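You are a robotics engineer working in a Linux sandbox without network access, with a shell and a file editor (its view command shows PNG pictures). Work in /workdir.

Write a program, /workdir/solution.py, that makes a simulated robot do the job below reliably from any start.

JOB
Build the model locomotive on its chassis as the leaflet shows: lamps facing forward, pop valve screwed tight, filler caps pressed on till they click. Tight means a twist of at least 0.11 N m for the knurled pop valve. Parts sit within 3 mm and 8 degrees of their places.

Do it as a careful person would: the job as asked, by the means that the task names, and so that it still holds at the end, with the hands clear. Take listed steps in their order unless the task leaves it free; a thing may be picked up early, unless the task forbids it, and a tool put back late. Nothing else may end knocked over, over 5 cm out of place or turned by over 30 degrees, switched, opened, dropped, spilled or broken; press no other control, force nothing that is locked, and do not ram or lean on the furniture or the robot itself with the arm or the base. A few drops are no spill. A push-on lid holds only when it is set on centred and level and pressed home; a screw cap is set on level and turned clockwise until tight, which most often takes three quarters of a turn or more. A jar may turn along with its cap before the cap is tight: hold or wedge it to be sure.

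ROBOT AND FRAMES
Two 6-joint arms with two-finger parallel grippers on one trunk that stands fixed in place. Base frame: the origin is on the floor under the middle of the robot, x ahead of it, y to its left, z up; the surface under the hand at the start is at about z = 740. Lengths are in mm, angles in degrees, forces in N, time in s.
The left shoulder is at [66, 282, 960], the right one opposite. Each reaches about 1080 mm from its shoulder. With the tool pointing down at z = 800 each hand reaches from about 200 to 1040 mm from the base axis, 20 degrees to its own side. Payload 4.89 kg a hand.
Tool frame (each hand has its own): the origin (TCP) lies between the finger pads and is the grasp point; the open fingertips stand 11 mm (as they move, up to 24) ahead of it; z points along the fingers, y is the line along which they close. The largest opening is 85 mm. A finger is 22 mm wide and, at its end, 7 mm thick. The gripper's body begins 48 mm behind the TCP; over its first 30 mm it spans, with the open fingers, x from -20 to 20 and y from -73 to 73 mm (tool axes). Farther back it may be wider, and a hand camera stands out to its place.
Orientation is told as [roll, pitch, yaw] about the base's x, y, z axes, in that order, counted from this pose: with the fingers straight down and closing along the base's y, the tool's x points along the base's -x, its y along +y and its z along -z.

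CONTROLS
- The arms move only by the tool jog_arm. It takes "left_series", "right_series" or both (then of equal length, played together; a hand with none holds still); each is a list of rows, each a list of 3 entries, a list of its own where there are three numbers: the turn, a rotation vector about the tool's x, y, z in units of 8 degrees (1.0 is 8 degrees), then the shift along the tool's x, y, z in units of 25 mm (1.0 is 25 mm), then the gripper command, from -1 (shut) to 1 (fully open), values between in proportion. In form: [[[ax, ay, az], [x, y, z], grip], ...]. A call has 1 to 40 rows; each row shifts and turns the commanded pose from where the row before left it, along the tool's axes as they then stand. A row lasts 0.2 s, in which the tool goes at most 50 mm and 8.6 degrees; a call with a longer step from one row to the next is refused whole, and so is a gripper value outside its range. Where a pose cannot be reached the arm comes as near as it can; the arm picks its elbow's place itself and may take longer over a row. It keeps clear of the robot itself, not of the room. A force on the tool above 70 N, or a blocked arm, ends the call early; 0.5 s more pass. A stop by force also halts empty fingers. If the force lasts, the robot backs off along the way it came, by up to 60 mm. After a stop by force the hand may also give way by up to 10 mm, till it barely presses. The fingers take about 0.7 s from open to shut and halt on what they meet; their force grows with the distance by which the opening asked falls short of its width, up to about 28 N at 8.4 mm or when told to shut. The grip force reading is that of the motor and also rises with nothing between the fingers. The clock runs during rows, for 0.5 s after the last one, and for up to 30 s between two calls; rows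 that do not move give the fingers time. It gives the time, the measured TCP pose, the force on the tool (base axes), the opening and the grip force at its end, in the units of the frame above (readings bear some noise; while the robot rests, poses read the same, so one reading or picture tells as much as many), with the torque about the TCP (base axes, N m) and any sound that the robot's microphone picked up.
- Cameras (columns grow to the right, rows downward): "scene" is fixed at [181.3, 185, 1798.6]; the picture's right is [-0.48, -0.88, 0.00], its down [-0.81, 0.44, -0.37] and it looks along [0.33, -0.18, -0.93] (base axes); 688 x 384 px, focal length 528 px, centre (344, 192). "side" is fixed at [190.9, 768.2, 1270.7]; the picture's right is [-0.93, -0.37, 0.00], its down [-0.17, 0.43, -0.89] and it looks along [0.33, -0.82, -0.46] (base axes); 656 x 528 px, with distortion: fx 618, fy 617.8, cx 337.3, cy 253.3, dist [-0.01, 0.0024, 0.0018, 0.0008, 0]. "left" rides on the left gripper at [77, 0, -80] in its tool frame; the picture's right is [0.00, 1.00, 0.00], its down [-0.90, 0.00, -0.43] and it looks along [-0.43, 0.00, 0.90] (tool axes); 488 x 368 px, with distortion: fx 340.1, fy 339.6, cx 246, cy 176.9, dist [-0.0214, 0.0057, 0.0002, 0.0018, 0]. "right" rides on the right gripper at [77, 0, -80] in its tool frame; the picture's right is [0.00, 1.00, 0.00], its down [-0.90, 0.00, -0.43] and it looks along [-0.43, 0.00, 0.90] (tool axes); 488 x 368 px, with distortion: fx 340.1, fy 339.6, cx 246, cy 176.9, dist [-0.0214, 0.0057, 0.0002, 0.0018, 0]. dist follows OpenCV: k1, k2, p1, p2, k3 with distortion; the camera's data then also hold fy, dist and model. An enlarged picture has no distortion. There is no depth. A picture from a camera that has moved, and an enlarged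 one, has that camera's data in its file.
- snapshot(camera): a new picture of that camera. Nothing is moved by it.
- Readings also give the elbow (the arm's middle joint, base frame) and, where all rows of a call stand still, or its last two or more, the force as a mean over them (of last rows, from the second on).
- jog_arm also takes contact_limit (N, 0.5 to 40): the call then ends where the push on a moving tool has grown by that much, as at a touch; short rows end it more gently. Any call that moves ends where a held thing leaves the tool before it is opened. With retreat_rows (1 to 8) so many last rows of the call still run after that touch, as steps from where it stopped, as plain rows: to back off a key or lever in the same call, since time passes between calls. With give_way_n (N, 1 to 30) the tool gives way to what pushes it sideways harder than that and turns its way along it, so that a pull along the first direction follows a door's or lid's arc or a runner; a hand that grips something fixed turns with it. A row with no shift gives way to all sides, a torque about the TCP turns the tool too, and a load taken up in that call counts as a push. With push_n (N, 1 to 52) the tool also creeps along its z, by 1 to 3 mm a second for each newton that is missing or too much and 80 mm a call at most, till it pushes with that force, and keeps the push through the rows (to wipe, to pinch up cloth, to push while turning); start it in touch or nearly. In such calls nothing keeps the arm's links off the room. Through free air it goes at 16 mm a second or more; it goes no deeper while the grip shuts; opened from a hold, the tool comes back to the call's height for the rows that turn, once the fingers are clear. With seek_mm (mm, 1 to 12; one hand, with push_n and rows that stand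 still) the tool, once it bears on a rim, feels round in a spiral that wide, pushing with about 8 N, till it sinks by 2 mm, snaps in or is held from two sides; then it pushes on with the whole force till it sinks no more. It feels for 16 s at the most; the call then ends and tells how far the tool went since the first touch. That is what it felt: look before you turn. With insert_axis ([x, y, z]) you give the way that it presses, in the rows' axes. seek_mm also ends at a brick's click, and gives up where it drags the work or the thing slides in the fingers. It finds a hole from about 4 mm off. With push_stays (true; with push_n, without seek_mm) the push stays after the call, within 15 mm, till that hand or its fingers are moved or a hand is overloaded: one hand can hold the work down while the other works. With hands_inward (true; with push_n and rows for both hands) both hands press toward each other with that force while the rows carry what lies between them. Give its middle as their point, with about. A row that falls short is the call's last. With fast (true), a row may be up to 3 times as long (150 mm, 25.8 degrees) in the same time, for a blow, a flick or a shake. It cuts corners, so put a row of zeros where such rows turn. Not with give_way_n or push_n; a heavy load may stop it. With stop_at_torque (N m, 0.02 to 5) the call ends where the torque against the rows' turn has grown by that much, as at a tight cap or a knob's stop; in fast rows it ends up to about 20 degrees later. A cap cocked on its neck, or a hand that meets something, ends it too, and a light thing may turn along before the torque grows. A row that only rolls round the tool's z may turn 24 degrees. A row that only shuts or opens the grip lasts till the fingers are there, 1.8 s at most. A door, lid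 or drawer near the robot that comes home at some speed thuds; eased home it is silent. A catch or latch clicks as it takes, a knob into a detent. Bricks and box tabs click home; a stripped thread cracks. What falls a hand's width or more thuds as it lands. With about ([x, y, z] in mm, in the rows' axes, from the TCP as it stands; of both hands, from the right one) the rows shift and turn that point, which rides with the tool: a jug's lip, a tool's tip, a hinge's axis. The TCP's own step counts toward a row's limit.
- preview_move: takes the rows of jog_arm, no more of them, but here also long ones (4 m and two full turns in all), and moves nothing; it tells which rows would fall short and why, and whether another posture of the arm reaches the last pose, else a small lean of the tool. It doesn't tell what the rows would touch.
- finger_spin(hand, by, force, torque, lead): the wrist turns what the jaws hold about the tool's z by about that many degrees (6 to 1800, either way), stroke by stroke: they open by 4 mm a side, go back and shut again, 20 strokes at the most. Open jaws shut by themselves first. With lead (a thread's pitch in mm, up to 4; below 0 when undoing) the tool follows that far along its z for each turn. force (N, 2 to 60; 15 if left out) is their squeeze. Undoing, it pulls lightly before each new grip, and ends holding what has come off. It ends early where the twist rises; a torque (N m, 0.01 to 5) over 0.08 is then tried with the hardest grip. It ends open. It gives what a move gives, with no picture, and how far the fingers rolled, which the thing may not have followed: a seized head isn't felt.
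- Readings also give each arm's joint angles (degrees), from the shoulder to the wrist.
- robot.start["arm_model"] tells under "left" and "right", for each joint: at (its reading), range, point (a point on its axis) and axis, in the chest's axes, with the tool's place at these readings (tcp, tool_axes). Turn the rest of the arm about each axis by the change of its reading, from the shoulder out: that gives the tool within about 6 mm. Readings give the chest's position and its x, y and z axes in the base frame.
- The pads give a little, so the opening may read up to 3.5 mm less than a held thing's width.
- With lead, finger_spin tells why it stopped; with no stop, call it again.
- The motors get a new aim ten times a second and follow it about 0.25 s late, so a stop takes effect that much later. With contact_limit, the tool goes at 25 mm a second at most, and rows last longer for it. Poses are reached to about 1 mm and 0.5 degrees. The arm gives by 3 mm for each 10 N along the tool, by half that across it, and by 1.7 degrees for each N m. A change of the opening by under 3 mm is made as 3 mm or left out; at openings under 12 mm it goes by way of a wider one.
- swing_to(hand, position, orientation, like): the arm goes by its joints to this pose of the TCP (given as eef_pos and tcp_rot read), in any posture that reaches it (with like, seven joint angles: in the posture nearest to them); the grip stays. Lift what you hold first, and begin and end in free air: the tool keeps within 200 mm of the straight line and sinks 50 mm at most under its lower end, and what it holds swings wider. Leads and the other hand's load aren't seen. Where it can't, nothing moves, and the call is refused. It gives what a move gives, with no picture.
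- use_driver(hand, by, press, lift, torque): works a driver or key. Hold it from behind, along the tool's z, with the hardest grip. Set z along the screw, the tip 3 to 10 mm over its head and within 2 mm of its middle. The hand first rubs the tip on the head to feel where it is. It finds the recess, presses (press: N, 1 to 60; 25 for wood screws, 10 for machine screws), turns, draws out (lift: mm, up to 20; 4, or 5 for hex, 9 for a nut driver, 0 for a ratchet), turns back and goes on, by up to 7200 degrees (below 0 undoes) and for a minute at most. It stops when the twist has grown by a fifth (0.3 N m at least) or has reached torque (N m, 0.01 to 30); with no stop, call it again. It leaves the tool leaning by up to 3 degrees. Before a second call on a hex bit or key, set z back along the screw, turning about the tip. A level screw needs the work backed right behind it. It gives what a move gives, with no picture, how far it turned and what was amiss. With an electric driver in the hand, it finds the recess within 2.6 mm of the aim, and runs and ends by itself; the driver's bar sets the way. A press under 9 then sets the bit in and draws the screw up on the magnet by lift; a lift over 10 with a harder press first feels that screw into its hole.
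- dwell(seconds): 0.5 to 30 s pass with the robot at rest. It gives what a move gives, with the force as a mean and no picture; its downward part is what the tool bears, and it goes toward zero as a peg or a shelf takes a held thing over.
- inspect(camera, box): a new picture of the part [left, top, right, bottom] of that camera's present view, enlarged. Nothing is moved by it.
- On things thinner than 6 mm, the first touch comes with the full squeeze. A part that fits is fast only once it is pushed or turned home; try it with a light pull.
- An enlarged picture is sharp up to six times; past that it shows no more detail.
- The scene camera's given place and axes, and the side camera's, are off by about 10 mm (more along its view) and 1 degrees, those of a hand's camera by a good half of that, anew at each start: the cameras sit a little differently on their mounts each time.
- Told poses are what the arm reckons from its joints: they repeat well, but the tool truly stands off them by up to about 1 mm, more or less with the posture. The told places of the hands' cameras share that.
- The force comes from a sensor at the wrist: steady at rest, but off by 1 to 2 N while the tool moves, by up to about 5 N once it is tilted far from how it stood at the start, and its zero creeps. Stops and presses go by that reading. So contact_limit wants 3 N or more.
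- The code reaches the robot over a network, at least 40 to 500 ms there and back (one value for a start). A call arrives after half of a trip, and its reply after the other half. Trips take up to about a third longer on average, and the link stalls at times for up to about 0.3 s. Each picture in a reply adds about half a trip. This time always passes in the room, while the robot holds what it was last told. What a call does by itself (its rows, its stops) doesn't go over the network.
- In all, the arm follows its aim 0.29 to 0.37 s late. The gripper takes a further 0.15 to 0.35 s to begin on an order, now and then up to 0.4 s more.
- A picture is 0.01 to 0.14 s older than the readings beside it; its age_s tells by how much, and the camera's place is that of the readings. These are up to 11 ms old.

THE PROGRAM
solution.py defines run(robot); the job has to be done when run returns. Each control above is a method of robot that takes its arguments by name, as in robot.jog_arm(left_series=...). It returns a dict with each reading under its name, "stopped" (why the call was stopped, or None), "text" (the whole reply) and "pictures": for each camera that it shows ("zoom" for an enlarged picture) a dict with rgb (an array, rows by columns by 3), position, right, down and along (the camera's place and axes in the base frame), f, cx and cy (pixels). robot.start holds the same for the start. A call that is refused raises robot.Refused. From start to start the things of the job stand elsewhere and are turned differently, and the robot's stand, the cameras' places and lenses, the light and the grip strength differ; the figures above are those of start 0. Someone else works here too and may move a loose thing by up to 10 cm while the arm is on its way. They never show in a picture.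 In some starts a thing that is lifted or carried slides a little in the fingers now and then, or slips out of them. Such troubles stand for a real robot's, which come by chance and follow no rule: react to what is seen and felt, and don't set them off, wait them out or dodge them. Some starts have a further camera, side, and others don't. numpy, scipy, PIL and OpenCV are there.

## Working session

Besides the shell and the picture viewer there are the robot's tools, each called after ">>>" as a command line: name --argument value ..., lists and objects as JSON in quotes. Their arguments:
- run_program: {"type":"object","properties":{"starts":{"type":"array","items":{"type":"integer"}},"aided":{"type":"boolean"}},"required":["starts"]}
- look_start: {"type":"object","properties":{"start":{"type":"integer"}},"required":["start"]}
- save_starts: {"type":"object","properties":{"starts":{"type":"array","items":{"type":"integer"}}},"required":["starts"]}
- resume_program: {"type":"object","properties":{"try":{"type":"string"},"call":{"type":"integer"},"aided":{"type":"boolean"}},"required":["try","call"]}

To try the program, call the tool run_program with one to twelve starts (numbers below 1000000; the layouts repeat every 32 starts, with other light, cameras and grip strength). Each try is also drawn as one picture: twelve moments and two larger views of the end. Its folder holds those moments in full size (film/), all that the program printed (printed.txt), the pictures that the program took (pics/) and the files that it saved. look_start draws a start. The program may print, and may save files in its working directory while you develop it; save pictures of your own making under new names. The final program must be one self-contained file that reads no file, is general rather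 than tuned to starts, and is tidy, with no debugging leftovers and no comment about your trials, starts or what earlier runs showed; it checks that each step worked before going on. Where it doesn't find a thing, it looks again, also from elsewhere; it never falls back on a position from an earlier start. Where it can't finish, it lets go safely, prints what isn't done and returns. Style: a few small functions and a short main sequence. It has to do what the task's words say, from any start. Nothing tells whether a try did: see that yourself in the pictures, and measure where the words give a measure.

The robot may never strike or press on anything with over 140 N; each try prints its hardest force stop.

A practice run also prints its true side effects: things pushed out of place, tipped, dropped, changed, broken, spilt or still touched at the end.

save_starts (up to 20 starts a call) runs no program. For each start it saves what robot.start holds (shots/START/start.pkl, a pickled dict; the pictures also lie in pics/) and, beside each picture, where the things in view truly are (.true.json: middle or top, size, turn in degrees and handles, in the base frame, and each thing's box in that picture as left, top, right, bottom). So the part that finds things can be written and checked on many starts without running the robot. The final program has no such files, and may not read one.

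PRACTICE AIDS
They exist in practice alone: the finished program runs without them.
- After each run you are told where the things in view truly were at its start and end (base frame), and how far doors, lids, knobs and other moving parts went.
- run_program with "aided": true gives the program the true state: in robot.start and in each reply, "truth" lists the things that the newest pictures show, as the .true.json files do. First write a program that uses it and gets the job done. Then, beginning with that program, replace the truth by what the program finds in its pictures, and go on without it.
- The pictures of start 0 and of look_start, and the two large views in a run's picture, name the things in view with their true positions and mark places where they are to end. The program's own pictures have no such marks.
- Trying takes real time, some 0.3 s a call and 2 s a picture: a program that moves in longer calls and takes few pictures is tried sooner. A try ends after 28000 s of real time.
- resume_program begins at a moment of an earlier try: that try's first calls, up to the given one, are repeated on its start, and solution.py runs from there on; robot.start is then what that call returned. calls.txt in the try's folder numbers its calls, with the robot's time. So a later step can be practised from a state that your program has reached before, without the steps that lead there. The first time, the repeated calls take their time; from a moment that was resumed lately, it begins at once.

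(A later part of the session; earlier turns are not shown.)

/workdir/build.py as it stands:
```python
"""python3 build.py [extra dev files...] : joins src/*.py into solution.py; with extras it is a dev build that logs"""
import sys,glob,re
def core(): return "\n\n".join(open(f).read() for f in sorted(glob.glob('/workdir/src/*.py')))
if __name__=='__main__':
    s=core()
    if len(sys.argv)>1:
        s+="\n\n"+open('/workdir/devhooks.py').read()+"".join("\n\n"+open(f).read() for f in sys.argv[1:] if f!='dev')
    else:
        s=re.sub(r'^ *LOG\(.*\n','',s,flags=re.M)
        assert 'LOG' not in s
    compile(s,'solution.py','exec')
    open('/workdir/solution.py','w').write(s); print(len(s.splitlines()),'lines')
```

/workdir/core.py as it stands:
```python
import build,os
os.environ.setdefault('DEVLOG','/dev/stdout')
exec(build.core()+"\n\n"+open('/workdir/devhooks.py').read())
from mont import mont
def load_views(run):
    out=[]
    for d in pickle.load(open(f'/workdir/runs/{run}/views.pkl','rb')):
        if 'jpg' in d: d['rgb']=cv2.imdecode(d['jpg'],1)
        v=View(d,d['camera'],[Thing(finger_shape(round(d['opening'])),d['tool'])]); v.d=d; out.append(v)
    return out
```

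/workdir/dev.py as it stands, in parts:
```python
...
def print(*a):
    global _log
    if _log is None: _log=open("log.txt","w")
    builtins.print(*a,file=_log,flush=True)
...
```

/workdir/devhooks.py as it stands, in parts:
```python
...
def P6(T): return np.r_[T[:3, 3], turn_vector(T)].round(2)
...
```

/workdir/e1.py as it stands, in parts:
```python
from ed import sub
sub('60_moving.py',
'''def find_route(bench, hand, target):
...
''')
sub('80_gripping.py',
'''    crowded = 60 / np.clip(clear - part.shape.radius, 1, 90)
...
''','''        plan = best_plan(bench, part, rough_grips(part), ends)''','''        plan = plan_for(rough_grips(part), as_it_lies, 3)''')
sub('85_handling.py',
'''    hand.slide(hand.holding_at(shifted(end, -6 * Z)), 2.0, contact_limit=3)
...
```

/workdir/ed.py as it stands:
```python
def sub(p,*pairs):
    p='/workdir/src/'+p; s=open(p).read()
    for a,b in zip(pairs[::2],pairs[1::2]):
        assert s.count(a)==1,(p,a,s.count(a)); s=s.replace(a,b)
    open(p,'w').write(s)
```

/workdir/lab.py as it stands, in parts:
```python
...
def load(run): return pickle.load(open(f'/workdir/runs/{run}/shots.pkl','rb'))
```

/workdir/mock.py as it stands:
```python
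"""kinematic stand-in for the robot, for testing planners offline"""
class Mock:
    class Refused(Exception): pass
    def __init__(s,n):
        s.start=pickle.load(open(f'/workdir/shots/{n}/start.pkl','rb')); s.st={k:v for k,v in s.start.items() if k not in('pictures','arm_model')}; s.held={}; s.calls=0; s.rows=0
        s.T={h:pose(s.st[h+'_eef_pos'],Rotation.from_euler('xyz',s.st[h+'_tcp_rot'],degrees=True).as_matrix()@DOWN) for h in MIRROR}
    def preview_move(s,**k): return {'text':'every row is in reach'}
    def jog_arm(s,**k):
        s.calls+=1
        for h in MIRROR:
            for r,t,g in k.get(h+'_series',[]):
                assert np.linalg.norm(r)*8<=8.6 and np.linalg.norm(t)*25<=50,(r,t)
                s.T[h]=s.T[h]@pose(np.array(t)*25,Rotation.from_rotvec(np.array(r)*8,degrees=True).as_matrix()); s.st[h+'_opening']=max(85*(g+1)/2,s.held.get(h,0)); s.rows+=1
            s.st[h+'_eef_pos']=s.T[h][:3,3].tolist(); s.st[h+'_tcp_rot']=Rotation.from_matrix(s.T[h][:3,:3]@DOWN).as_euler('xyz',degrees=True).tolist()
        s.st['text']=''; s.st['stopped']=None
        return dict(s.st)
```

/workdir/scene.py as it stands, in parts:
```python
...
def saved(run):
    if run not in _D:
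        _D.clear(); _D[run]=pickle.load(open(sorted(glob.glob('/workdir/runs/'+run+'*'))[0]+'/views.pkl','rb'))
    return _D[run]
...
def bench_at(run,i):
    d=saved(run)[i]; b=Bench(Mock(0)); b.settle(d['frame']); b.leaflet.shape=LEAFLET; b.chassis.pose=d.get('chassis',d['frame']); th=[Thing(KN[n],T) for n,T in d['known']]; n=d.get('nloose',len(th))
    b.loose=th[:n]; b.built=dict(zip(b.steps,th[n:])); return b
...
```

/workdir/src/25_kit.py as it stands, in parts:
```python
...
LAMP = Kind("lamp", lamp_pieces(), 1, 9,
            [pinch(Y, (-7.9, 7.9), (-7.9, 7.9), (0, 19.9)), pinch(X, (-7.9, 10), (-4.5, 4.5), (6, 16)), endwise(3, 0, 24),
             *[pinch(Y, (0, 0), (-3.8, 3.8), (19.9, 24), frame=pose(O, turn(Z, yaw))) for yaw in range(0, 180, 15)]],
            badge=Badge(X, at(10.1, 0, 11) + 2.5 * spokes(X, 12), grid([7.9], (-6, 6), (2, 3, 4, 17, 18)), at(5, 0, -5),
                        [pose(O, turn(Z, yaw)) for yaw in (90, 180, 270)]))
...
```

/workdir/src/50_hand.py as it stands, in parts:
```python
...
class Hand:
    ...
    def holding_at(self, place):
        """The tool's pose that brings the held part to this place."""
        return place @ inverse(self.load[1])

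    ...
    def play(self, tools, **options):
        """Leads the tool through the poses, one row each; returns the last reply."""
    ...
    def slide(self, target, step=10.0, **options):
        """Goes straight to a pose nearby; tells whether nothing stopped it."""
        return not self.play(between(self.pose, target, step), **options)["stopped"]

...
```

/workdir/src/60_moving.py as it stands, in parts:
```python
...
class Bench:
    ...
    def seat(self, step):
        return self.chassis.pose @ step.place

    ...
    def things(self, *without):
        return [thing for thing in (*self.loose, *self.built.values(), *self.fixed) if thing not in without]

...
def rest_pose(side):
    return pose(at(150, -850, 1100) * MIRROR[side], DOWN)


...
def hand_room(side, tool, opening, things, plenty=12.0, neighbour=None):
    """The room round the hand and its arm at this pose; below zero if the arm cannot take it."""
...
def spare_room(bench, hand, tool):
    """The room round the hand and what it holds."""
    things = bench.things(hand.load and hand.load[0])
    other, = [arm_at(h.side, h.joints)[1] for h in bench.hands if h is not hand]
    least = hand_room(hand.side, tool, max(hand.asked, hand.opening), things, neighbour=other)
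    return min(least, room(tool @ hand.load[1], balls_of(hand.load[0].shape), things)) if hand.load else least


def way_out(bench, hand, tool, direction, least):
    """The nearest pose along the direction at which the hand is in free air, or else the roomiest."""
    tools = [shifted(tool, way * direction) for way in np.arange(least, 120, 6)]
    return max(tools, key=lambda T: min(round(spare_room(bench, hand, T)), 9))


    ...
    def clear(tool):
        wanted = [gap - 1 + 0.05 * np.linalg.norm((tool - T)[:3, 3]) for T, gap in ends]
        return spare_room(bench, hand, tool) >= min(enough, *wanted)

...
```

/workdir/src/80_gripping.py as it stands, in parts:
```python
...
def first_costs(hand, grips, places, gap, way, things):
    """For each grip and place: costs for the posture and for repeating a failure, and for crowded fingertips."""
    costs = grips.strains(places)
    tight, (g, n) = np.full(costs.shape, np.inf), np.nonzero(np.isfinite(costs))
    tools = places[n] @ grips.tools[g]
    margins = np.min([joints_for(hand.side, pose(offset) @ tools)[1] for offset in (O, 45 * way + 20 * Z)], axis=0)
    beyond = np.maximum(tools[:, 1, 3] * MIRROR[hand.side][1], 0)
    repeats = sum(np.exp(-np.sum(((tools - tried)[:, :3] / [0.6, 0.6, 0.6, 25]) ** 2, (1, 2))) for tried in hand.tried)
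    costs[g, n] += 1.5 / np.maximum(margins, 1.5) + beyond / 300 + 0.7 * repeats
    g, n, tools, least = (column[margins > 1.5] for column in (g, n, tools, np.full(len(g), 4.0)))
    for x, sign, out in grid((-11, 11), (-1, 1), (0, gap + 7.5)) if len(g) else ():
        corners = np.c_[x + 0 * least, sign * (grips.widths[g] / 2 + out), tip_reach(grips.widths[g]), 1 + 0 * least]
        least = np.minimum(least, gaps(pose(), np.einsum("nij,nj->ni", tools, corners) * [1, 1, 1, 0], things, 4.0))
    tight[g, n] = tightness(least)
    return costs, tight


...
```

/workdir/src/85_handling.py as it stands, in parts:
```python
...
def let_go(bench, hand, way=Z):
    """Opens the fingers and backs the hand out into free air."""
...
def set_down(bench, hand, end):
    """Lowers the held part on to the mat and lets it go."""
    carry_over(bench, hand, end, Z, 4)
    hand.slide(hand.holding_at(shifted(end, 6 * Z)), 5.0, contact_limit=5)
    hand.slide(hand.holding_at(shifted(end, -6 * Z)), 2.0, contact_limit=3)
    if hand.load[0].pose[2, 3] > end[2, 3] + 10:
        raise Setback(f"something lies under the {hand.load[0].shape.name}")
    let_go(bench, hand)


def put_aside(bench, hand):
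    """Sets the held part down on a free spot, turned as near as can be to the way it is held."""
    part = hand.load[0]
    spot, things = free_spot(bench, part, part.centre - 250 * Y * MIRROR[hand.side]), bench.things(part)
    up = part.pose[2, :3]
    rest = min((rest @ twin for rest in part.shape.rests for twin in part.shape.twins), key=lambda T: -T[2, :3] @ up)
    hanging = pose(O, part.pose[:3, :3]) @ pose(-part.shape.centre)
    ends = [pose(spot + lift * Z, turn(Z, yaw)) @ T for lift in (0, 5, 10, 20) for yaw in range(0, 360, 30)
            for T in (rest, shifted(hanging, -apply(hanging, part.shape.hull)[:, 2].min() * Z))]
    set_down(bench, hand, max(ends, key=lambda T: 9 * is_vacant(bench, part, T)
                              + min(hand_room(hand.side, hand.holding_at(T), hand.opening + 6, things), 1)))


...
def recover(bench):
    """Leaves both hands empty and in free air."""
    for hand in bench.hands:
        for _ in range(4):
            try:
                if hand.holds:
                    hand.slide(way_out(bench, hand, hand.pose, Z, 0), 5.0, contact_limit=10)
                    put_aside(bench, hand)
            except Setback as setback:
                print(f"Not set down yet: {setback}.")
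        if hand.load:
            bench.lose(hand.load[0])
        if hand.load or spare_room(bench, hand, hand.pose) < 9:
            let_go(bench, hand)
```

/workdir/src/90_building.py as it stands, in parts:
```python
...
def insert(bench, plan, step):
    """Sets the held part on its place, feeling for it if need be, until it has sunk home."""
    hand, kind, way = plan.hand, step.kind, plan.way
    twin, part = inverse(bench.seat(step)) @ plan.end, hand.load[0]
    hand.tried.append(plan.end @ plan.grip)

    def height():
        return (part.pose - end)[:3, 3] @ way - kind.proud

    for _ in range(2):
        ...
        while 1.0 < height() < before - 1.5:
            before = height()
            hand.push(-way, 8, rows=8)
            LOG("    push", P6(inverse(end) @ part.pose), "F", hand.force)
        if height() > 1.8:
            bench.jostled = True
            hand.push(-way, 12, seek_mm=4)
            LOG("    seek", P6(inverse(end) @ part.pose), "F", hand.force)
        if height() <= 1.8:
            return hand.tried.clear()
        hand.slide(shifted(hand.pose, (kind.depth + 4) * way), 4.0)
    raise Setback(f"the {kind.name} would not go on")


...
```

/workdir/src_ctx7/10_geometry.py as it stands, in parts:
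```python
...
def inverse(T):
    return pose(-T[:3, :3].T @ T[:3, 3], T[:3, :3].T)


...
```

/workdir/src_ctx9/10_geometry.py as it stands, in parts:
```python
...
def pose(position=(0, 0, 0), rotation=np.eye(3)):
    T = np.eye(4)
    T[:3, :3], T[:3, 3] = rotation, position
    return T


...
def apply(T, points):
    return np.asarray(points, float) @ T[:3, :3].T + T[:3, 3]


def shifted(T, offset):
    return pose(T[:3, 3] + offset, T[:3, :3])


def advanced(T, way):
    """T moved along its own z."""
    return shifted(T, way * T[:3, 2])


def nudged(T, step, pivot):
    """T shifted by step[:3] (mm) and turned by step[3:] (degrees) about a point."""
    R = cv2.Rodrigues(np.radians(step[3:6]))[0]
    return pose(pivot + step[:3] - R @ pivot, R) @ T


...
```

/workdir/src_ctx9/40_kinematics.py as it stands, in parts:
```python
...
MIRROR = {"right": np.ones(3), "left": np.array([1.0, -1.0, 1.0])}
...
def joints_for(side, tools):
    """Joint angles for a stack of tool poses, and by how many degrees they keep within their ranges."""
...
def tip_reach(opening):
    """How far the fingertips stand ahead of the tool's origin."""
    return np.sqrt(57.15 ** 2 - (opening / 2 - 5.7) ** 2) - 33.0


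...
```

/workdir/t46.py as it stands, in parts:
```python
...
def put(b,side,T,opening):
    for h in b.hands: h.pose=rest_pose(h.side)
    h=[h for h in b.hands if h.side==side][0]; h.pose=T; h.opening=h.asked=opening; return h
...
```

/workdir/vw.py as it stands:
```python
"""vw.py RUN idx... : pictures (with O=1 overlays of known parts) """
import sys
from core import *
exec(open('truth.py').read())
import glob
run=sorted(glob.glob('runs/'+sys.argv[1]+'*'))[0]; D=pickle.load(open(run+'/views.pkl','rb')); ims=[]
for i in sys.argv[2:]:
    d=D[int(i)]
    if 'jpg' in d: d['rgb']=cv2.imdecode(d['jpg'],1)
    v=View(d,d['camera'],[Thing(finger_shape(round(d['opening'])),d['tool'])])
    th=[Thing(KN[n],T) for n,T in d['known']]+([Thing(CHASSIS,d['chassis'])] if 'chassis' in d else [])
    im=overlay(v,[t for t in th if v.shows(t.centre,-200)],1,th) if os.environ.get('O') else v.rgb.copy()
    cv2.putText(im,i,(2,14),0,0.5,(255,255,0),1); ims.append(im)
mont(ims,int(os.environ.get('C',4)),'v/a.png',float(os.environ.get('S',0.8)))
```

```bash
cd /workdir && ./L 027_start66 | grep -v preview | awk '/===== lamp/{f=1} f' | head -42 | cut -c1-260; ./L 027_start66 | grep -nE "smokebox|chimney" | tail -22 | cut -c1-200
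```

```text
1090#735 ===== lamp
1094#741 examined lamp right 180 0.77 0.62 1.0 [-0.2 1.2 -0.8 4. -1.2 -2.4]
1094#741 plan right cost 3.21 w 17.9 grip [1.05 4.97 34.7 ] leans [(10.0), (10.0)]
1100#746 last look 181 0.76 91 [-0.02 0.05 0.3 ] [0.3 -0.4 0.02]
1102#749 gripped lamp opening 18.0 of 17.9 miss [0.35 0.15 -0.9 -0.09 0.43 0.15] F [0.8 -0.8 0.4]
1110#754 in hand 182 0.62 0.62 [-0.09 0.02 -0.06] [0.12 0.11 -0. ]
1110#755 chassis 183 0.9 93 [0.21 0.39 0. ] [0.06 0.44 -0. 0. 0. 0.13]
1113#757 touch [0. -0.14 2.74 -0.07 -0.19 0.07] F [0.3 -1. 1.5] op 18.0
1115#758 push [0.21 -0.14 2.64 -0.07 -0.29 0.05] F [0.3 -1. 7. ]
1122#759 < jog_arm {'push_n': 12, 'insert_axis': [0.16, 0.00, 0.98], 'seek_mm': 4} {'stopped': 'stopped in row 5 (right hand): it sank and bears again, or is held from two sides; the commanded pose is now the measured one', 'the right tool 
1122#759 seek [0.33 0.66 2.5 -0.57 0.3 0.85] F [-0.2 -1. 1.3]
1126#764 in hand 184 0.35 0.6 [0. 0. 3.56] [-0.03 -3.36 0.12]
1126#765 chassis 185 0.9 92 [0.19 0.11 0. ] [0.14 0.6 -0. 0. 0. 0.15]
1129#767 touch [0.18 -0.7 11.29 -0.36 -0.33 -0.18] F [0.9 -0.5 1.2] op 16.6
1132#768 push [0.39 -0.49 11.07 -0.16 -0.33 -0.18] F [1.2 -0.9 7.2]
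1136#769 < jog_arm {'push_n': 12, 'insert_axis': [0.10, 0.00, 0.99], 'seek_mm': 4} {'stopped': 'stopped in row 5 (right hand): it sank and bears again, or is held from two sides; the commanded pose is now the measured one', 'the right tool 
1136#769 seek [1.45 0.19 2.69 0.64 -0.63 -0.12] F [0.2 -0.5 1.7]
1137#770 SETBACK the lamp would not go on 
1197#776 ===== lamp
1209#776 SETBACK no free way for the hand 
1212#778 ===== lamp
1221#787 chassis anew 186 [0.81 0.81 0.81] [0.21 -0.1 -0. 0. 0. -0.09] [0.34 0.51 -0. 0. 0. 0.06]
1225#793 examined lamp right 189 0.19 -0.98 0.63 [12.6 1.8 4.6 -2.2 -5.9 -10.4]
1233#805 survey 0.66 lamp 0.81 0.72 [151. 75. -65. 113. -29. 113.]
1238#811 examined lamp right 199 0.78 0.61 1.0 [0.2 0.7 0.2 0.4 0.4 -1.6]
1239#811 setting down lamp 2.8 [0. 0. 1. 0.] None
1239#811 setting down lamp 2.9 [0.34 0. 0.94 2.7 ] None
1240#811 setting down lamp 3.25 [0. 0. 1. 3.] None
1240#811 setting down lamp 3.85 [0. 0. 1. 6.] None
1240#811 as it lies None
1242#811 rough None
1245#811 SETBACK the lamp cannot be got at where it lies 
1245#811 ===== lamp
1249#817 chassis anew 200 [0.8 0.8 0.8] [-0.4 -0.11 -0. 0. 0. -0.07] [-0.05 0.4 -0. 0. 0. -0.01]
1254#823 examined lamp right 203 0.26 -0.99 -0.82 [3.5 3.9 -0.1 11.3 -5.7 -0.8]
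1257#826 examined lamp right 204 0.32 -0.97 0.0 [3.4 3.9 -0.2 -5. -17.8 178.6]
1261#832 examined lamp right 206 0.77 0.61 1.0 [-0.1 0.1 0. 0. 0.3 0. ]
1261#832 setting down lamp 2.79 [0. 0. 1. 0.] None
1262#832 setting down lamp 2.89 [0.34 0. 0.94 2.7 ] None
1262#832 setting down lamp 3.24 [0. 0. 1. 3.] None
1262#832 setting down lamp 3.84 [0. 0. 1. 6.] None
1263#832 as it lies None
26:152#90 survey 0.66 chimney 0.81 0.23 [415. -40. -80. -0. 0. 79.]
113:552#277 ===== smokebox
114:564#285 examined smokebox right 84 0.67 0.39 1.0 [-0.6 0.7 -0.3 0.6 0.3 -0.3]
117:571#293 gripped smokebox opening 53.6 of 54.0 miss [-0.52 -0.02 0.5 -0.09 0.14 -0.1 ] F [0.5 -0.3 0.1]
122:586#304 ===== smokebox
123:594#311 examined smokebox right 89 0.69 0.21 1.0 [-0.2 -0.2 -0.6 0. 0.3 0.2]
124:594#311 in place? smokebox [0.02 -0.25 -0.58] 0.39
125:594#311 in place? smokebox [0.02 -0.25 -0.58] 0.39
126:594#311 ===== chimney
127:599#317 examined chimney right 91 0.68 0.39 0.0 [0.1 -0.2 0. 0.2 -0.2 -1.8]
130:605#325 gripped chimney opening 17.3 of 17.6 miss [-0.39 0.17 0.2 -0.26 0.21 0.27] F [0.3 -0.7 0.4]
134:621#335 ===== chimney
135:626#342 examined chimney right 96 0.64 0.33 0.0 [0.2 0.4 -0.1 0. 0.8 0. ]
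136:626#342 in place? chimney [-0.62 0.05 -0.08] 0.8
137:626#342 in place? chimney [-0.62 0.05 -0.08] 0.8
180:827#454 ===== smokebox door
181:836#462 examined smokebox door right 119 0.85 -0.08 0.0 [-0. 0. 0.8 0.8 0.6 -1.9]
184:842#470 gripped smokebox door opening 12.2 of 13.0 miss [0.68 0.71 0.43 -0.08 0.41 -0.21] F [0.5 0. 0.4]
188:854#481 ===== smokebox door
190:862#494 examined smokebox door right 126 0.73 -0.38 0.0 [-0.1 0.4 0.5 -1. -1.2 -0.1]
191:862#494 in place? smokebox door [0.21 0.31 0.44] 1.5
192:862#494 in place? smokebox door [0.21 0.31 0.44] 1.5
```

```bash
cd /workdir && export OMP_NUM_THREADS=1 OPENBLAS_NUM_THREADS=1 DEVLOG=/tmp/x.log && O=1 S=1 C=3 python3 vw.py 027_start66 181 182 183 184 186 199 && sed -n '750,790p' runs/027_start66/calls.txt | cut -c1-150
```

```text
750 1416.0 s jog_arm
751 1418.0 s preview_move
752 1424.4 s jog_arm
753 1425.5 s jog_arm
754 1425.6 s inspect
755 1425.8 s inspect
756 1429.1 s jog_arm
757 1431.2 s jog_arm
758 1433.6 s jog_arm
759 1439.4 s jog_arm
760 1441.0 s jog_arm
761 1441.5 s preview_move
762 1442.8 s jog_arm
763 1444.2 s jog_arm
764 1444.3 s inspect
765 1444.9 s inspect
766 1447.8 s jog_arm
767 1449.2 s jog_arm
768 1451.5 s jog_arm
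769 1455.5 s jog_arm
770 1457.1 s jog_arm
771 1458.1 s jog_arm
772 1467.8 s jog_arm
773 1477.7 s jog_arm
774 1487.1 s jog_arm
775 1496.9 s jog_arm
776 1498.8 s jog_arm
777 1510.2 s jog_arm
778 1512.0 s jog_arm
779 1512.3 s preview_move
780 1519.5 s jog_arm
781 1521.2 s jog_arm
782 1521.6 s preview_move
783 1528.3 s jog_arm
784 1528.4 s inspect
785 1528.7 s preview_move
786 1532.2 s jog_arm
787 1532.3 s inspect
788 1533.1 s preview_move
789 1537.6 s jog_arm
790 1537.7 s inspect
```

View /workdir/v/a.png

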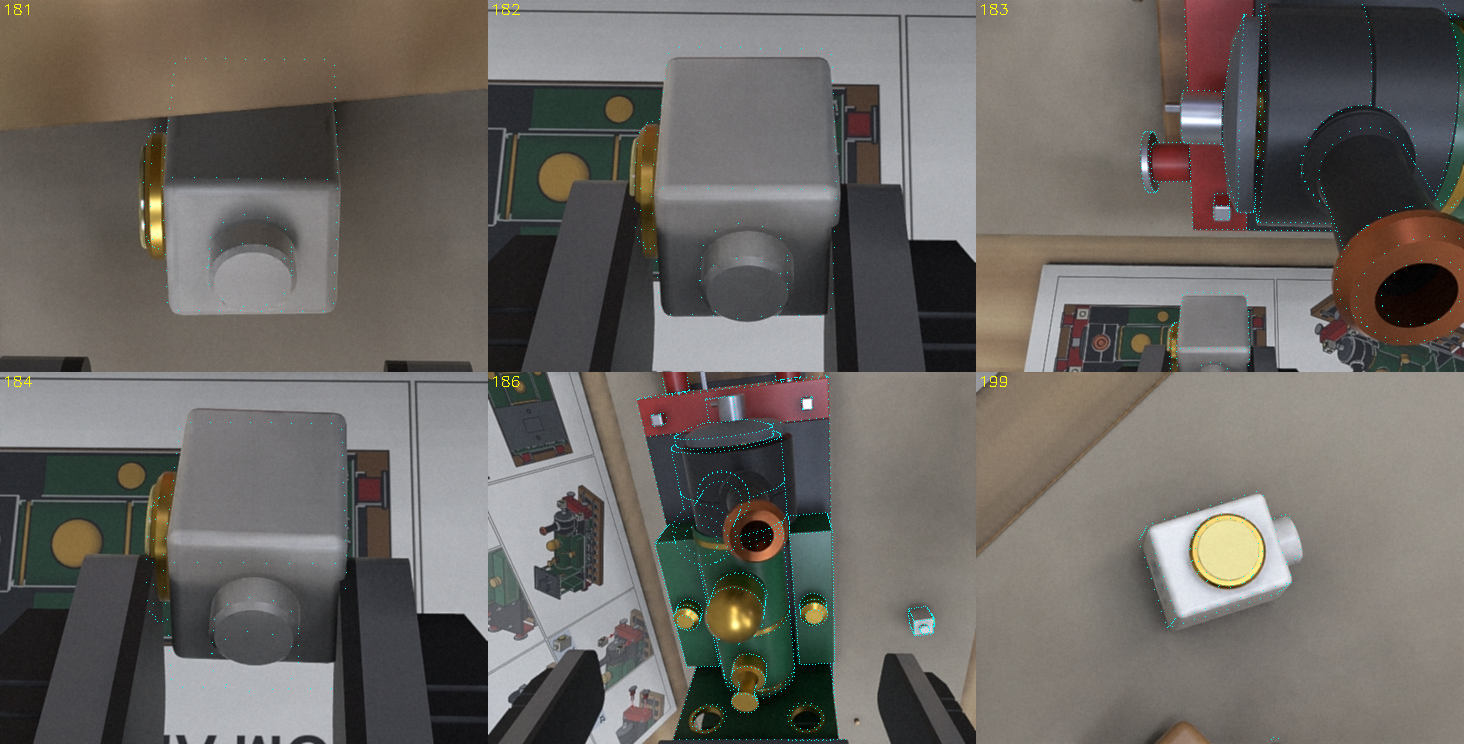

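```bash
cd /workdir && cat scene.py; cat t47.py; ls runs/027_start66/film
```

```text
"""rebuilds bench + evidence from saved views"""
import glob
exec(open('truth.py').read()); exec(open('mock.py').read())
_D={}
def saved(run):
    if run not in _D:
        _D.clear(); _D[run]=pickle.load(open(sorted(glob.glob('/workdir/runs/'+run+'*'))[0]+'/views.pkl','rb'))
    return _D[run]
def view_at(run,i):
    d=dict(saved(run)[i])
    if 'jpg' in d: d['rgb']=cv2.imdecode(d['jpg'],1)
    v=View(d,d['camera'],[Thing(finger_shape(round(d['opening'])),d['tool'])]); v.d=d; v.index=i; return v
def bench_at(run,i):
    d=saved(run)[i]; b=Bench(Mock(0)); b.settle(d['frame']); b.leaflet.shape=LEAFLET; b.chassis.pose=d.get('chassis',d['frame']); th=[Thing(KN[n],T) for n,T in d['known']]; n=d.get('nloose',len(th))
    b.loose=th[:n]; b.built=dict(zip(b.steps,th[n:])); return b
def target(b,v,kind=None):
    c=[t for t in (*b.loose,*b.built.values()) if kind in (None,t.shape)]
    return min(c,key=lambda t:np.linalg.norm(v.project(t.centre)-v.size/2))
exec(open('t46.py').read().replace("__name__=='__main__'","0"))
b=bench_at('024_start39',134); p=[t for t in b.loose if t.shape is SMOKEBOX][0]; step=[s for s in b.steps if s.kind is SMOKEBOX][0]
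for h in b.hands: h.pose=rest_pose(h.side)
b.hands[0].pose=saved('024_start39')[134]['tool']
goal=b.seat(step); plan=best_plan(b,p,grips_for(SMOKEBOX),goal@SMOKEBOX.twins,Z); print(plan.cost,plan.hand.side,plan.grip[:3,3])
h=put(b,plan.hand.side,plan.start@plan.grip,plan.width); h.load=(p,inverse(plan.grip))
h.pose=way_out(b,h,h.pose,Z,12)
tg=shifted(way_out(b,h,h.holding_at(plan.end),Z,16),6*Z)
why(b,h,tg,50)
00_0s.png
01_57s.png
02_102s.png
03_218s.png
04_338s.png
05_524s.png
06_723s.png
07_1059s.png
08_1307s.png
09_1610s.png
10_1886s.png
11_2245s.png
```

```bash
cd /workdir && export OMP_NUM_THREADS=1 OPENBLAS_NUM_THREADS=1 DEVLOG=/tmp/x.log && O=1 S=1 C=3 python3 vw.py 027_start66 179 183 185
```

```text
(no output)
```

View /workdir/v/a.png

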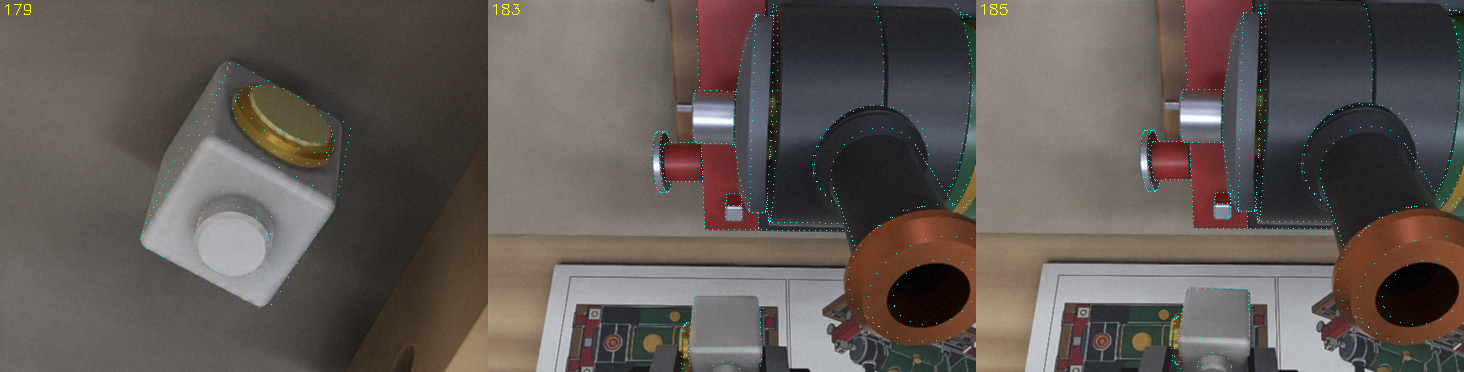

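```bash
cd /workdir && export OMP_NUM_THREADS=1 OPENBLAS_NUM_THREADS=1 DEVLOG=/tmp/x.log && cat t46.py | head -20; cat > t48.py <<'E'
exec(open('t46.py').read().replace("__name__=='__main__'","0"))
R='027_start66'; b=bench_at(R,185); d=saved(R)[185]; p=min([t for t in b.loose if t.shape is LAMP],key=lambda t:np.linalg.norm(t.centre-d['tool'][:3,3]))
for h in b.hands: h.pose=rest_pose(h.side)
h=put(b,'right',d['tool'],16.6); h.load=(p,inverse(d['tool'])@p.pose)
step=b.steps[16]; seat=b.seat(step); print('hover',P6(inverse(seat)@p.pose))
h.pose=h.holding_at(shifted(seat,15.7*Z)); p.pose=h.pose@h.load[1]
for w in range(0,130,10):
    T=shifted(h.pose,w*Z); print(w,round(spare_room(b,h,T),1),joints_for('right',T)[1].round(1),joints_for('right',T)[0].round())
E
python3 t48.py
```

```text
from core import *
exec(open('scene.py').read())
def why(b,hand,target,n=60):
    ends=[(hand.pose,spare_room(b,hand,hand.pose)),(target,max(spare_room(b,hand,target),2.))]; print('ends',[e[1] for e in ends],joints_for(hand.side,hand.pose),joints_for(hand.side,target))
    low=[low_route(b,hand,target,bow)[1] for bow in (0,-.15,.15,-.35,.35) if hand.load]
    for i,corners in enumerate([*low,*islice(routes(hand,target,b.rng),n)]):
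        pairs=[(a,c) for a,c in zip([hand.pose,*corners],corners) if c is target or not np.allclose(a,c)]
        tools=np.array([hand.pose]+[t for a,c in pairs for t in leg(hand.side,a,c,12.)])
        j,m=joints_for(hand.side,tools); r=np.array([spare_room(b,hand,t) for t in tools[::3]])
        k=m.argmin(); print(i,len(corners),'jump %.0f margin %.1f at %d/%d joint %d'%(np.abs(np.diff(j,axis=0)).max(),m.min(),k,len(m),np.minimum(j[k]-JOINT_RANGE[:,0],JOINT_RANGE[:,1]-j[k]).argmin()),'room %.1f at %d'%(r.min(),3*r.argmin()))
def put(b,side,T,opening):
    for h in b.hands: h.pose=rest_pose(h.side)
    h=[h for h in b.hands if h.side==side][0]; h.pose=T; h.opening=h.asked=opening; return h
if __name__=='__main__':
    b=bench_at('025_start68',45); p=[t for t in b.loose if t.shape is BOILER][0]
    for yaw in range(0,360,30):
        T=pose(at(466,411,800+tip_reach(0)+30),turn(Z,yaw)@DOWN)
        if hand_room('right',T,0,b.things())>2: break
    h=put(b,'right',T,0); print(yaw); why(b,h,rest_pose('right'),50)
hover [ 0.55  1.52 61.45  3.49 -0.06 -0.32]
0 1.6 -0.7 [ 17.  73.  13.  92.  87. -28.]
10 -20.0 -3.2 [ 17.  74.  11.  90.  87. -28.]
20 -20.0 -6.8 [ 17.  75.   7.  88.  87. -28.]
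30 -20.0 -14.0 [ 17.  77.   0.  83.  87. -28.]
40 -20.0 -14.0 [ 17.  77.   0.  82.  87. -28.]
50 -20.0 -14.0 [ 17.  76.   0.  82.  87. -28.]
60 -20.0 -14.0 [ 17.  75.   0.  81.  87. -28.]
70 -20.0 -14.0 [ 17.  75.   0.  80.  87. -28.]
80 -20.0 -14.0 [ 17.  74.   0.  80.  87. -28.]
90 -20.0 -14.0 [ 17.  73.   0.  79.  87. -28.]
100 -20.0 -14.0 [ 17.  73.   0.  78.  87. -28.]
110 -20.0 -14.0 [ 17.  72.   0.  78.  87. -28.]
120 -20.0 -14.0 [ 17.  71.   0.  77.  87. -28.]
```

```bash
cd /workdir && python3 - <<'E'
import pickle,glob
s=pickle.load(open(sorted(glob.glob('shots/*/start.pkl'))[0],'rb'))
m=s['arm_model']['right']
print(type(m), list(m)[:6] if isinstance(m,dict) else '')
js=m['joints'] if isinstance(m,dict) and 'joints' in m else m
for j in (js if isinstance(js,list) else js.values()):
    if isinstance(j,dict): print(j.get('at'),j.get('range'))
E
cat mock.py | head -50; cat sim.py | head -40
```

```text
<class 'dict'> ['at', 'range', 'point', 'axis', 'slides', 'tcp']
"""kinematic stand-in for the robot, for testing planners offline"""
class Mock:
    class Refused(Exception): pass
    def __init__(s,n):
        s.start=pickle.load(open(f'/workdir/shots/{n}/start.pkl','rb')); s.st={k:v for k,v in s.start.items() if k not in('pictures','arm_model')}; s.held={}; s.calls=0; s.rows=0
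        s.T={h:pose(s.st[h+'_eef_pos'],Rotation.from_euler('xyz',s.st[h+'_tcp_rot'],degrees=True).as_matrix()@DOWN) for h in MIRROR}
    def preview_move(s,**k): return {'text':'every row is in reach'}
    def jog_arm(s,**k):
        s.calls+=1
        for h in MIRROR:
            for r,t,g in k.get(h+'_series',[]):
                assert np.linalg.norm(r)*8<=8.6 and np.linalg.norm(t)*25<=50,(r,t)
                s.T[h]=s.T[h]@pose(np.array(t)*25,Rotation.from_rotvec(np.array(r)*8,degrees=True).as_matrix()); s.st[h+'_opening']=max(85*(g+1)/2,s.held.get(h,0)); s.rows+=1
            s.st[h+'_eef_pos']=s.T[h][:3,3].tolist(); s.st[h+'_tcp_rot']=Rotation.from_matrix(s.T[h][:3,:3]@DOWN).as_euler('xyz',degrees=True).tolist()
        s.st['text']=''; s.st['stopped']=None
        return dict(s.st)
"""planning statistics on random scenes, with ideal sight and physics"""
import core,sys
from core import *
exec(open('scene.py').read())
G=core.__dict__
class Dummy:
    index=0
    def __init__(s,h): s.eye=(h.pose@h.mount)[:3,3]
Hand.view=lambda s,p=None: Dummy(s)
def examine_(bench,part,search=True):
    hand=hand_for(bench,part.centre); vs=[]
    for k in range(2): vs.append(next_view(bench,hand,part,vs,face=badge_side(part) if vs and -.5<badge_side(part)[2]<.9 else None))
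    return True
G['examine']=examine_; G['last_look']=lambda b,h,p: pose(); G['check_grip']=lambda b,h: None; G['find_seat']=lambda b,h,s: b.seat(s); G['survey']=lambda b: None; G['look_at_chassis']=lambda b: None
_sf=Hand.set_fingers
W=[0]
def sf(s,o):
    s.robot._r.held[s.side]=W[0] if o==0 else 0; W[0]=0; _sf(s,o)
Hand.set_fingers=sf
_g=grasp; COSTS=[]
def g_(b,plan,part):
    COSTS.append((part.shape.name,round(float(plan.cost),1),int(plan.opening-plan.width<5)))
    hand=plan.hand; old=Hand.set_fingers
    def sf2(s,o):
        if o==0: W[0]=plan.width
        old(s,o)
    Hand.set_fingers=sf2
    try: return _g(b,plan,part)
    finally: Hand.set_fingers=old
G['grasp']=g_
_sd=set_down
def sd_(b,hand,end):
    part=hand.load[0]; kind=part.shape
    carry_over(b,hand,end,Z,4); hand.slide(hand.holding_at(end),5.); let_go(b,hand)
    up=end[2,:3]; best=None
    for rest in kind.rests:
        for T,c in releases(kind,rest):
            for tw in kind.twins:
                a=angle_between((T@tw)[2,:3],up)+c*.01
                if best is None or a<best[0]: best=a,rest@tw
```

```bash
cd /workdir && python3 - <<'E'
import pickle,glob
s=pickle.load(open(sorted(glob.glob('shots/*/start.pkl'))[0],'rb'))
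m=s['arm_model']['right']
print(m['at'],m['range'])
E
sed -n 41,90p sim.py; grep -h "fall short" runs/02[3-7]*/log.txt | sed 's/.*(row [0-9]*: //; s/; short.*//' | sort | uniq -c
```

```text
[18.75, 11.13, 0.0, 93.15, 104.26, 90.0, 18.71] [[-170.0, 170.0], [-95.0, 112.0], [0.0, 0.0], [2.0, 164.0], [-66.0, 273.0], [-170.0, 170.0], [-175.0, 175.0]]
    R=aligning(end[:3,:3]@best[1][2,:3],Z)@end[:3,:3]; T=grounded(kind,pose(O,R)); c=apply(end,kind.centre)
    part.pose=shifted(T,at(*(c-apply(T,kind.centre))[:2],b.floor(c)))
G['set_down']=sd_
def spin(**k): m.st['text']='rose to the torque'; return dict(m.st)
def scene(seed):
    rng=np.random.default_rng(seed); global m
    m=Mock(int(rng.integers(16))); m.finger_spin=spin; m.dwell=lambda **k: dict(m.st,text=''); m.st['heard']=None
    b=Bench(Spy(m)); b.settle(true_frame(int(rng.integers(16))))
    b.leaflet.shape=LEAFLET
    for s in sorted(b.steps,key=lambda s:-s.kind.radius):
        kind=s.kind
        if kind is DOOR and rng.random()<.5: b.loose.append(Thing(kind,b.frame@IN_HOLDER)); continue
        up=max(kind.rests,key=lambda r:r[2,2])
        rest=up if (kind.radius>35 or kind is SMOKEBOX or rng.random()<.4) and kind not in (DOOR,BUFFER) else min(kind.rests,key=lambda r:apply(r,kind.balance)[2]+rng.random()*float(os.environ.get('WILD',6))+99*(r is up or abs(r[2,2])>.99)*(rng.random()<.8))
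        gap=rng.choice([1,4,8,15]) if kind.radius<35 and rest is not up else 15
        while 1:
            spot=apply(b.frame,at(rng.uniform(-340,340),rng.uniform(-180,95),MAT_TOP)); T=pose(spot,turn(Z,rng.uniform(0,360)))@rest
            r=room(shifted(T,.5*Z),balls_of(kind),[t for t in b.things() if t.shape.colours[0]!=MAT and t.shape.half[0]<500],40.)
            if r>gap and (r<25 or rng.random()<.5): break
        b.loose.append(Thing(kind,T))
    return b
_ph=press_home
def ph(b,cap,seat):
    b.hands[0].clicked=True; return _ph(b,cap,seat)
G['press_home']=ph
_st=screw_tight
def st(b,v):
    r=_st(b,v); v.pose=shifted(v.pose,-VALVE.proud*Z); return r
G['screw_tight']=st
def la(b,part): part.pose=shifted(grounded(part.shape,pose(O,part.shape.rests[0][:3,:3])),free_spot(b,part)); b.loose.append(part)
G['look_around']=la
_tr=travel; NF=[0]
def tr(b,hand,target):
    try: _tr(b,hand,target)
    except Setback:
        NF[0]+=1
        pickle.dump(dict(frame=b.frame,loose=[(p.shape.name,p.pose) for p in b.loose],built=[(p.shape.name,p.pose) for p in b.built.values()],side=hand.side,hands=[(h.pose,h.opening,h.asked) for h in b.hands],load=hand.load and (b.loose.index(hand.load[0]),hand.load[1]),target=target),open(f'/tmp/noway_{SEED}_{NF[0]}.pkl','wb')); raise
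G['travel']=tr
if __name__=='__main__':
  for seed in map(int,sys.argv[1:]):
    SEED=seed; t0=time.time(); b=scene(seed); COSTS.clear(); print('--- scene',seed,P6(b.frame),flush=True)
    lay_out(b)
    for step in b.steps:
        try: carry_out(b,step)
        except Setback as e:
            p=min([p for p in b.loose if p.shape is step.kind],key=lambda p:np.linalg.norm(p.centre-b.seat(step)[:3,3]),default=None)
            print('FAILED',e,p and (P6(inverse(b.frame)@p.pose),p.pose[2,:3]))
            if p: p.pose=b.seat(step); b.loose.remove(p); b.built[step]=p
    print('   %.0fs'%(time.time()-t0),'grasps',len(COSTS),'costly',[c for c in COSTS if c[1]>3.6 or c[2]],flush=True)
     95 the arm would meet the robot's body
```

```bash
cd /workdir && export OMP_NUM_THREADS=1 OPENBLAS_NUM_THREADS=1 DEVLOG=/tmp/x.log && python3 - <<'E'
from ed import sub
sub('60_moving.py',
'''    """The nearest pose along the direction at which the hand is in free air, or else the roomiest."""
    tools = [shifted(tool, way * direction) for way in np.arange(least, 120, 6)]
    return max(tools, key=lambda T: min(round(spare_room(bench, hand, T)), 9))
''',
'''    """The nearest pose along the direction at which the hand is in free air, or else the roomiest within reach."""
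    tools = [shifted(tool, way * direction) for way in np.arange(least, 120, 6)]
    tools = [T for T in tools if joints_for(hand.side, T)[1] > -1]
    return max(tools, key=lambda T: min(round(spare_room(bench, hand, T)), 9), default=tool)


def wriggle_free(bench, hand):
    """Leads the hand by small steps, each easier than the last, toward free air and away from the joints' limits."""
    def ease(tool):
        return min(spare_room(bench, hand, tool), 9) + min(joints_for(hand.side, tool)[1], 20) / 5

    tools = [hand.pose]
    while len(tools) < 30:
        steps = bench.rng.uniform(-1, 1, (40, 6)) * [3, 3, 3, 2, 2, 2] + np.r_[Z, O]
        best = max((nudged(tools[-1], step, tools[-1][:3, 3]) for step in steps), key=ease)
        if ease(best) < ease(tools[-1]) + 0.05:
            break
        tools.append(best)
    if len(tools) > 1:
        hand.play(tools[1:], contact_limit=10)
''')
sub('85_handling.py',
"""                    put_aside(bench, hand)
""","""                    wriggle_free(bench, hand)
                    put_aside(bench, hand)
""",
"""            let_go(bench, hand)
""" if 0 else """        if hand.load or spare_room(bench, hand, hand.pose) < 9:
            let_go(bench, hand)
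""","""        if hand.load or spare_room(bench, hand, hand.pose) < 9:
            let_go(bench, hand)
        wriggle_free(bench, hand)
""")
sub('80_gripping.py',"costs[g, n] += 1.5 / np.maximum(margins, 1.5)","costs[g, n] += 3 / np.maximum(margins, 1.5)")
sub('90_building.py',
"""        if height() <= 1.8:
            return hand.tried.clear()
""","""        if height() <= np.clip(kind.depth - kind.proud - 2.5, 1.8, 5):
            return hand.tried.clear()
""",
'''    """Sets the held part on its place, feeling for it if need be, until it has sunk home."""''',
'''    """Sets the held part on its place, feeling for it if need be, until it has sunk on to its pegs as far as it will."""''')
E
cat >> t48.py <<'E'
h.robot.T['right']=h.pose.copy(); h.bias=O
t0=time.time(); h.slide(way_out(b,h,h.pose,Z,0),5.); wriggle_free(b,h) ; print('after',P6(inverse(seat)@p.pose),spare_room(b,h,h.pose),joints_for('right',h.pose),time.time()-t0)
h.robot.held['right']=16.6
try: put_aside(b,h); print('aside',P6(inverse(b.frame)@p.pose))
except Setback as e: print(e)
print(joints_for('right',rest_pose('right')))
E
sed -i 's/^for w in range(0,130,10):/h.robot.held["right"]=16.6; h.width=16.6; Hand.view=lambda s,p=None:None; import core; core.check_grip=lambda b,h:None\nfor w in range(0,20,10):/' t48.py; python3 t48.py
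```

```text
hover [ 0.55  1.52 61.45  3.49 -0.06 -0.32]
0 1.6 -0.7 [ 17.  73.  13.  92.  87. -28.]
10 -20.0 -3.2 [ 17.  74.  11.  90.  87. -28.]
after [-1.61 19.28 26.2   9.96 -2.02 -4.34] 9.25977118798092 (array([ 17.02,  63.72,  34.39, 113.89,  84.92, -22.93]), np.float64(20.390805628374615)) 1.8050382137298584
aside [-300.78  -15.78  -78.     -0.     -0.     45.12]
(array([-95.94,  -9.74, 105.14,  95.4 ,  90.  , -95.94]), np.float64(24.062212995929713))
```

```bash
cd /workdir && export OMP_NUM_THREADS=1 OPENBLAS_NUM_THREADS=1 DEVLOG=/tmp/x.log && cat > t49.py <<'E'
exec(open('t46.py').read().replace("__name__=='__main__'","0"))
R='027_start66'; b=bench_at(R,206); p=min([t for t in b.loose if t.shape is LAMP],key=lambda t:np.linalg.norm(t.centre-[948,-31,758]))
print(P6(inverse(b.frame)@p.pose),apply(inverse(b.frame),p.centre))
for side in MIRROR:
  for lean in (0,10,20,30,45,60):
    best=[]
    for head in range(0,360,15):
      for spin in range(0,360,30):
        Rm=Rotation.from_euler('ZYZ',[head,180-lean,spin],degrees=True).as_matrix()
        T=advanced(pose(p.centre,Rm),-tip_reach(0)+2); m=joints_for(side,T)[1]
        if m>1.5: best.append((round(hand_room(side,T,0,b.things(p)),1),round(float(m)),head,spin))
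    print(side,lean,len(best),sorted(best)[-2:])
E
python3 t49.py
```

```text
[151.25  74.05 -64.38 113.07 -27.02 112.29] [161.99  68.67 -63.38]
right 0 0 []
right 10 0 []
right 20 80 [(np.float64(2.6), 2, 75, 300), (np.float64(4.2), 2, 75, 270)]
right 30 91 [(np.float64(0.9), 18, 75, 300), (np.float64(3.1), 15, 75, 270)]
right 45 101 [(np.float64(-0.6), 8, 90, 180), (np.float64(1.6), 8, 90, 90)]
right 60 99 [(np.float64(-8.3), 8, 90, 90), (np.float64(-8.3), 8, 90, 180)]
left 0 0 []
left 10 0 []
left 20 33 [(np.float64(-6.1), 5, 315, 270), (np.float64(-5.4), 5, 315, 90)]
left 30 77 [(np.float64(-3.4), 4, 285, 90), (np.float64(-1.1), 18, 300, 90)]
left 45 77 [(np.float64(-8.5), 20, 285, 240), (np.float64(-7.1), 9, 300, 120)]
left 60 77 [(np.float64(-16.1), 25, 300, 330), (np.float64(-15.8), 16, 300, 120)]
```

```bash
cd /workdir && python3 build.py dev; ./S 027 | grep -v start66 | grep -v "cannot be got" | cut -c1-160 | head -30
```

```text
2389 lines
== 027_start65 [1311 1897 #991]  
396#165 SETBACK the filler cap is no longer where it was 
1064#742 seek [-0.65 -1.68 14.23 -0.33 -0.39 0.78] F [6.6 -5.1 -3. ]
1081#752 seek [3.25 1.53 -5.58 -0.05 -0.33 -0.1 ] F [3.2 -0.5 -0.9]
1165#836 seek [2.46 -0.62 -0.1 -0.49 -0.06 0.16] F [2.7 -2.8 -0.2]
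   check smokebox door 0.47 329 [-0.16 1.08 -0.11 1.58 2.45 -0.04]
   check gas tank 0.0 0 [0. 0. 0. 0. -0. 0.]
929#553 seek [1.2 -0.09 -0.86 0.1 -0.74 0.12] F [-0.7 -0.1 0.8]
1122#759 seek [0.33 0.66 2.5 -0.57 0.3 0.85] F [-0.2 -1. 1.3]
1136#769 seek [1.45 0.19 2.69 0.64 -0.63 -0.12] F [0.2 -0.5 1.7]
1137#770 SETBACK the lamp would not go on 
1209#776 SETBACK no free way for the hand 
1674#1242 STOPPED Traceback (most recent call last):
== 027_start67 [1325 1742 #947]  
976#561 SETBACK the smokebox door has left the fingers 
== 027_start69 [1313 1633 #900]  
655#273 seek [0.3 1.58 -0.16 -0.58 0.2 -0.77] F [-0.6 -1.1 0.5]
== 027_start70 [1234 1622 #854]  
1038#641 SETBACK the buffer has left the fingers 
== 027_start71 [1331 1742 #948]  
549#230 seek [-3.05 0.4 0.31 -1.83 -0.62 -0.09] F [1.9 -0.4 1.3]
```

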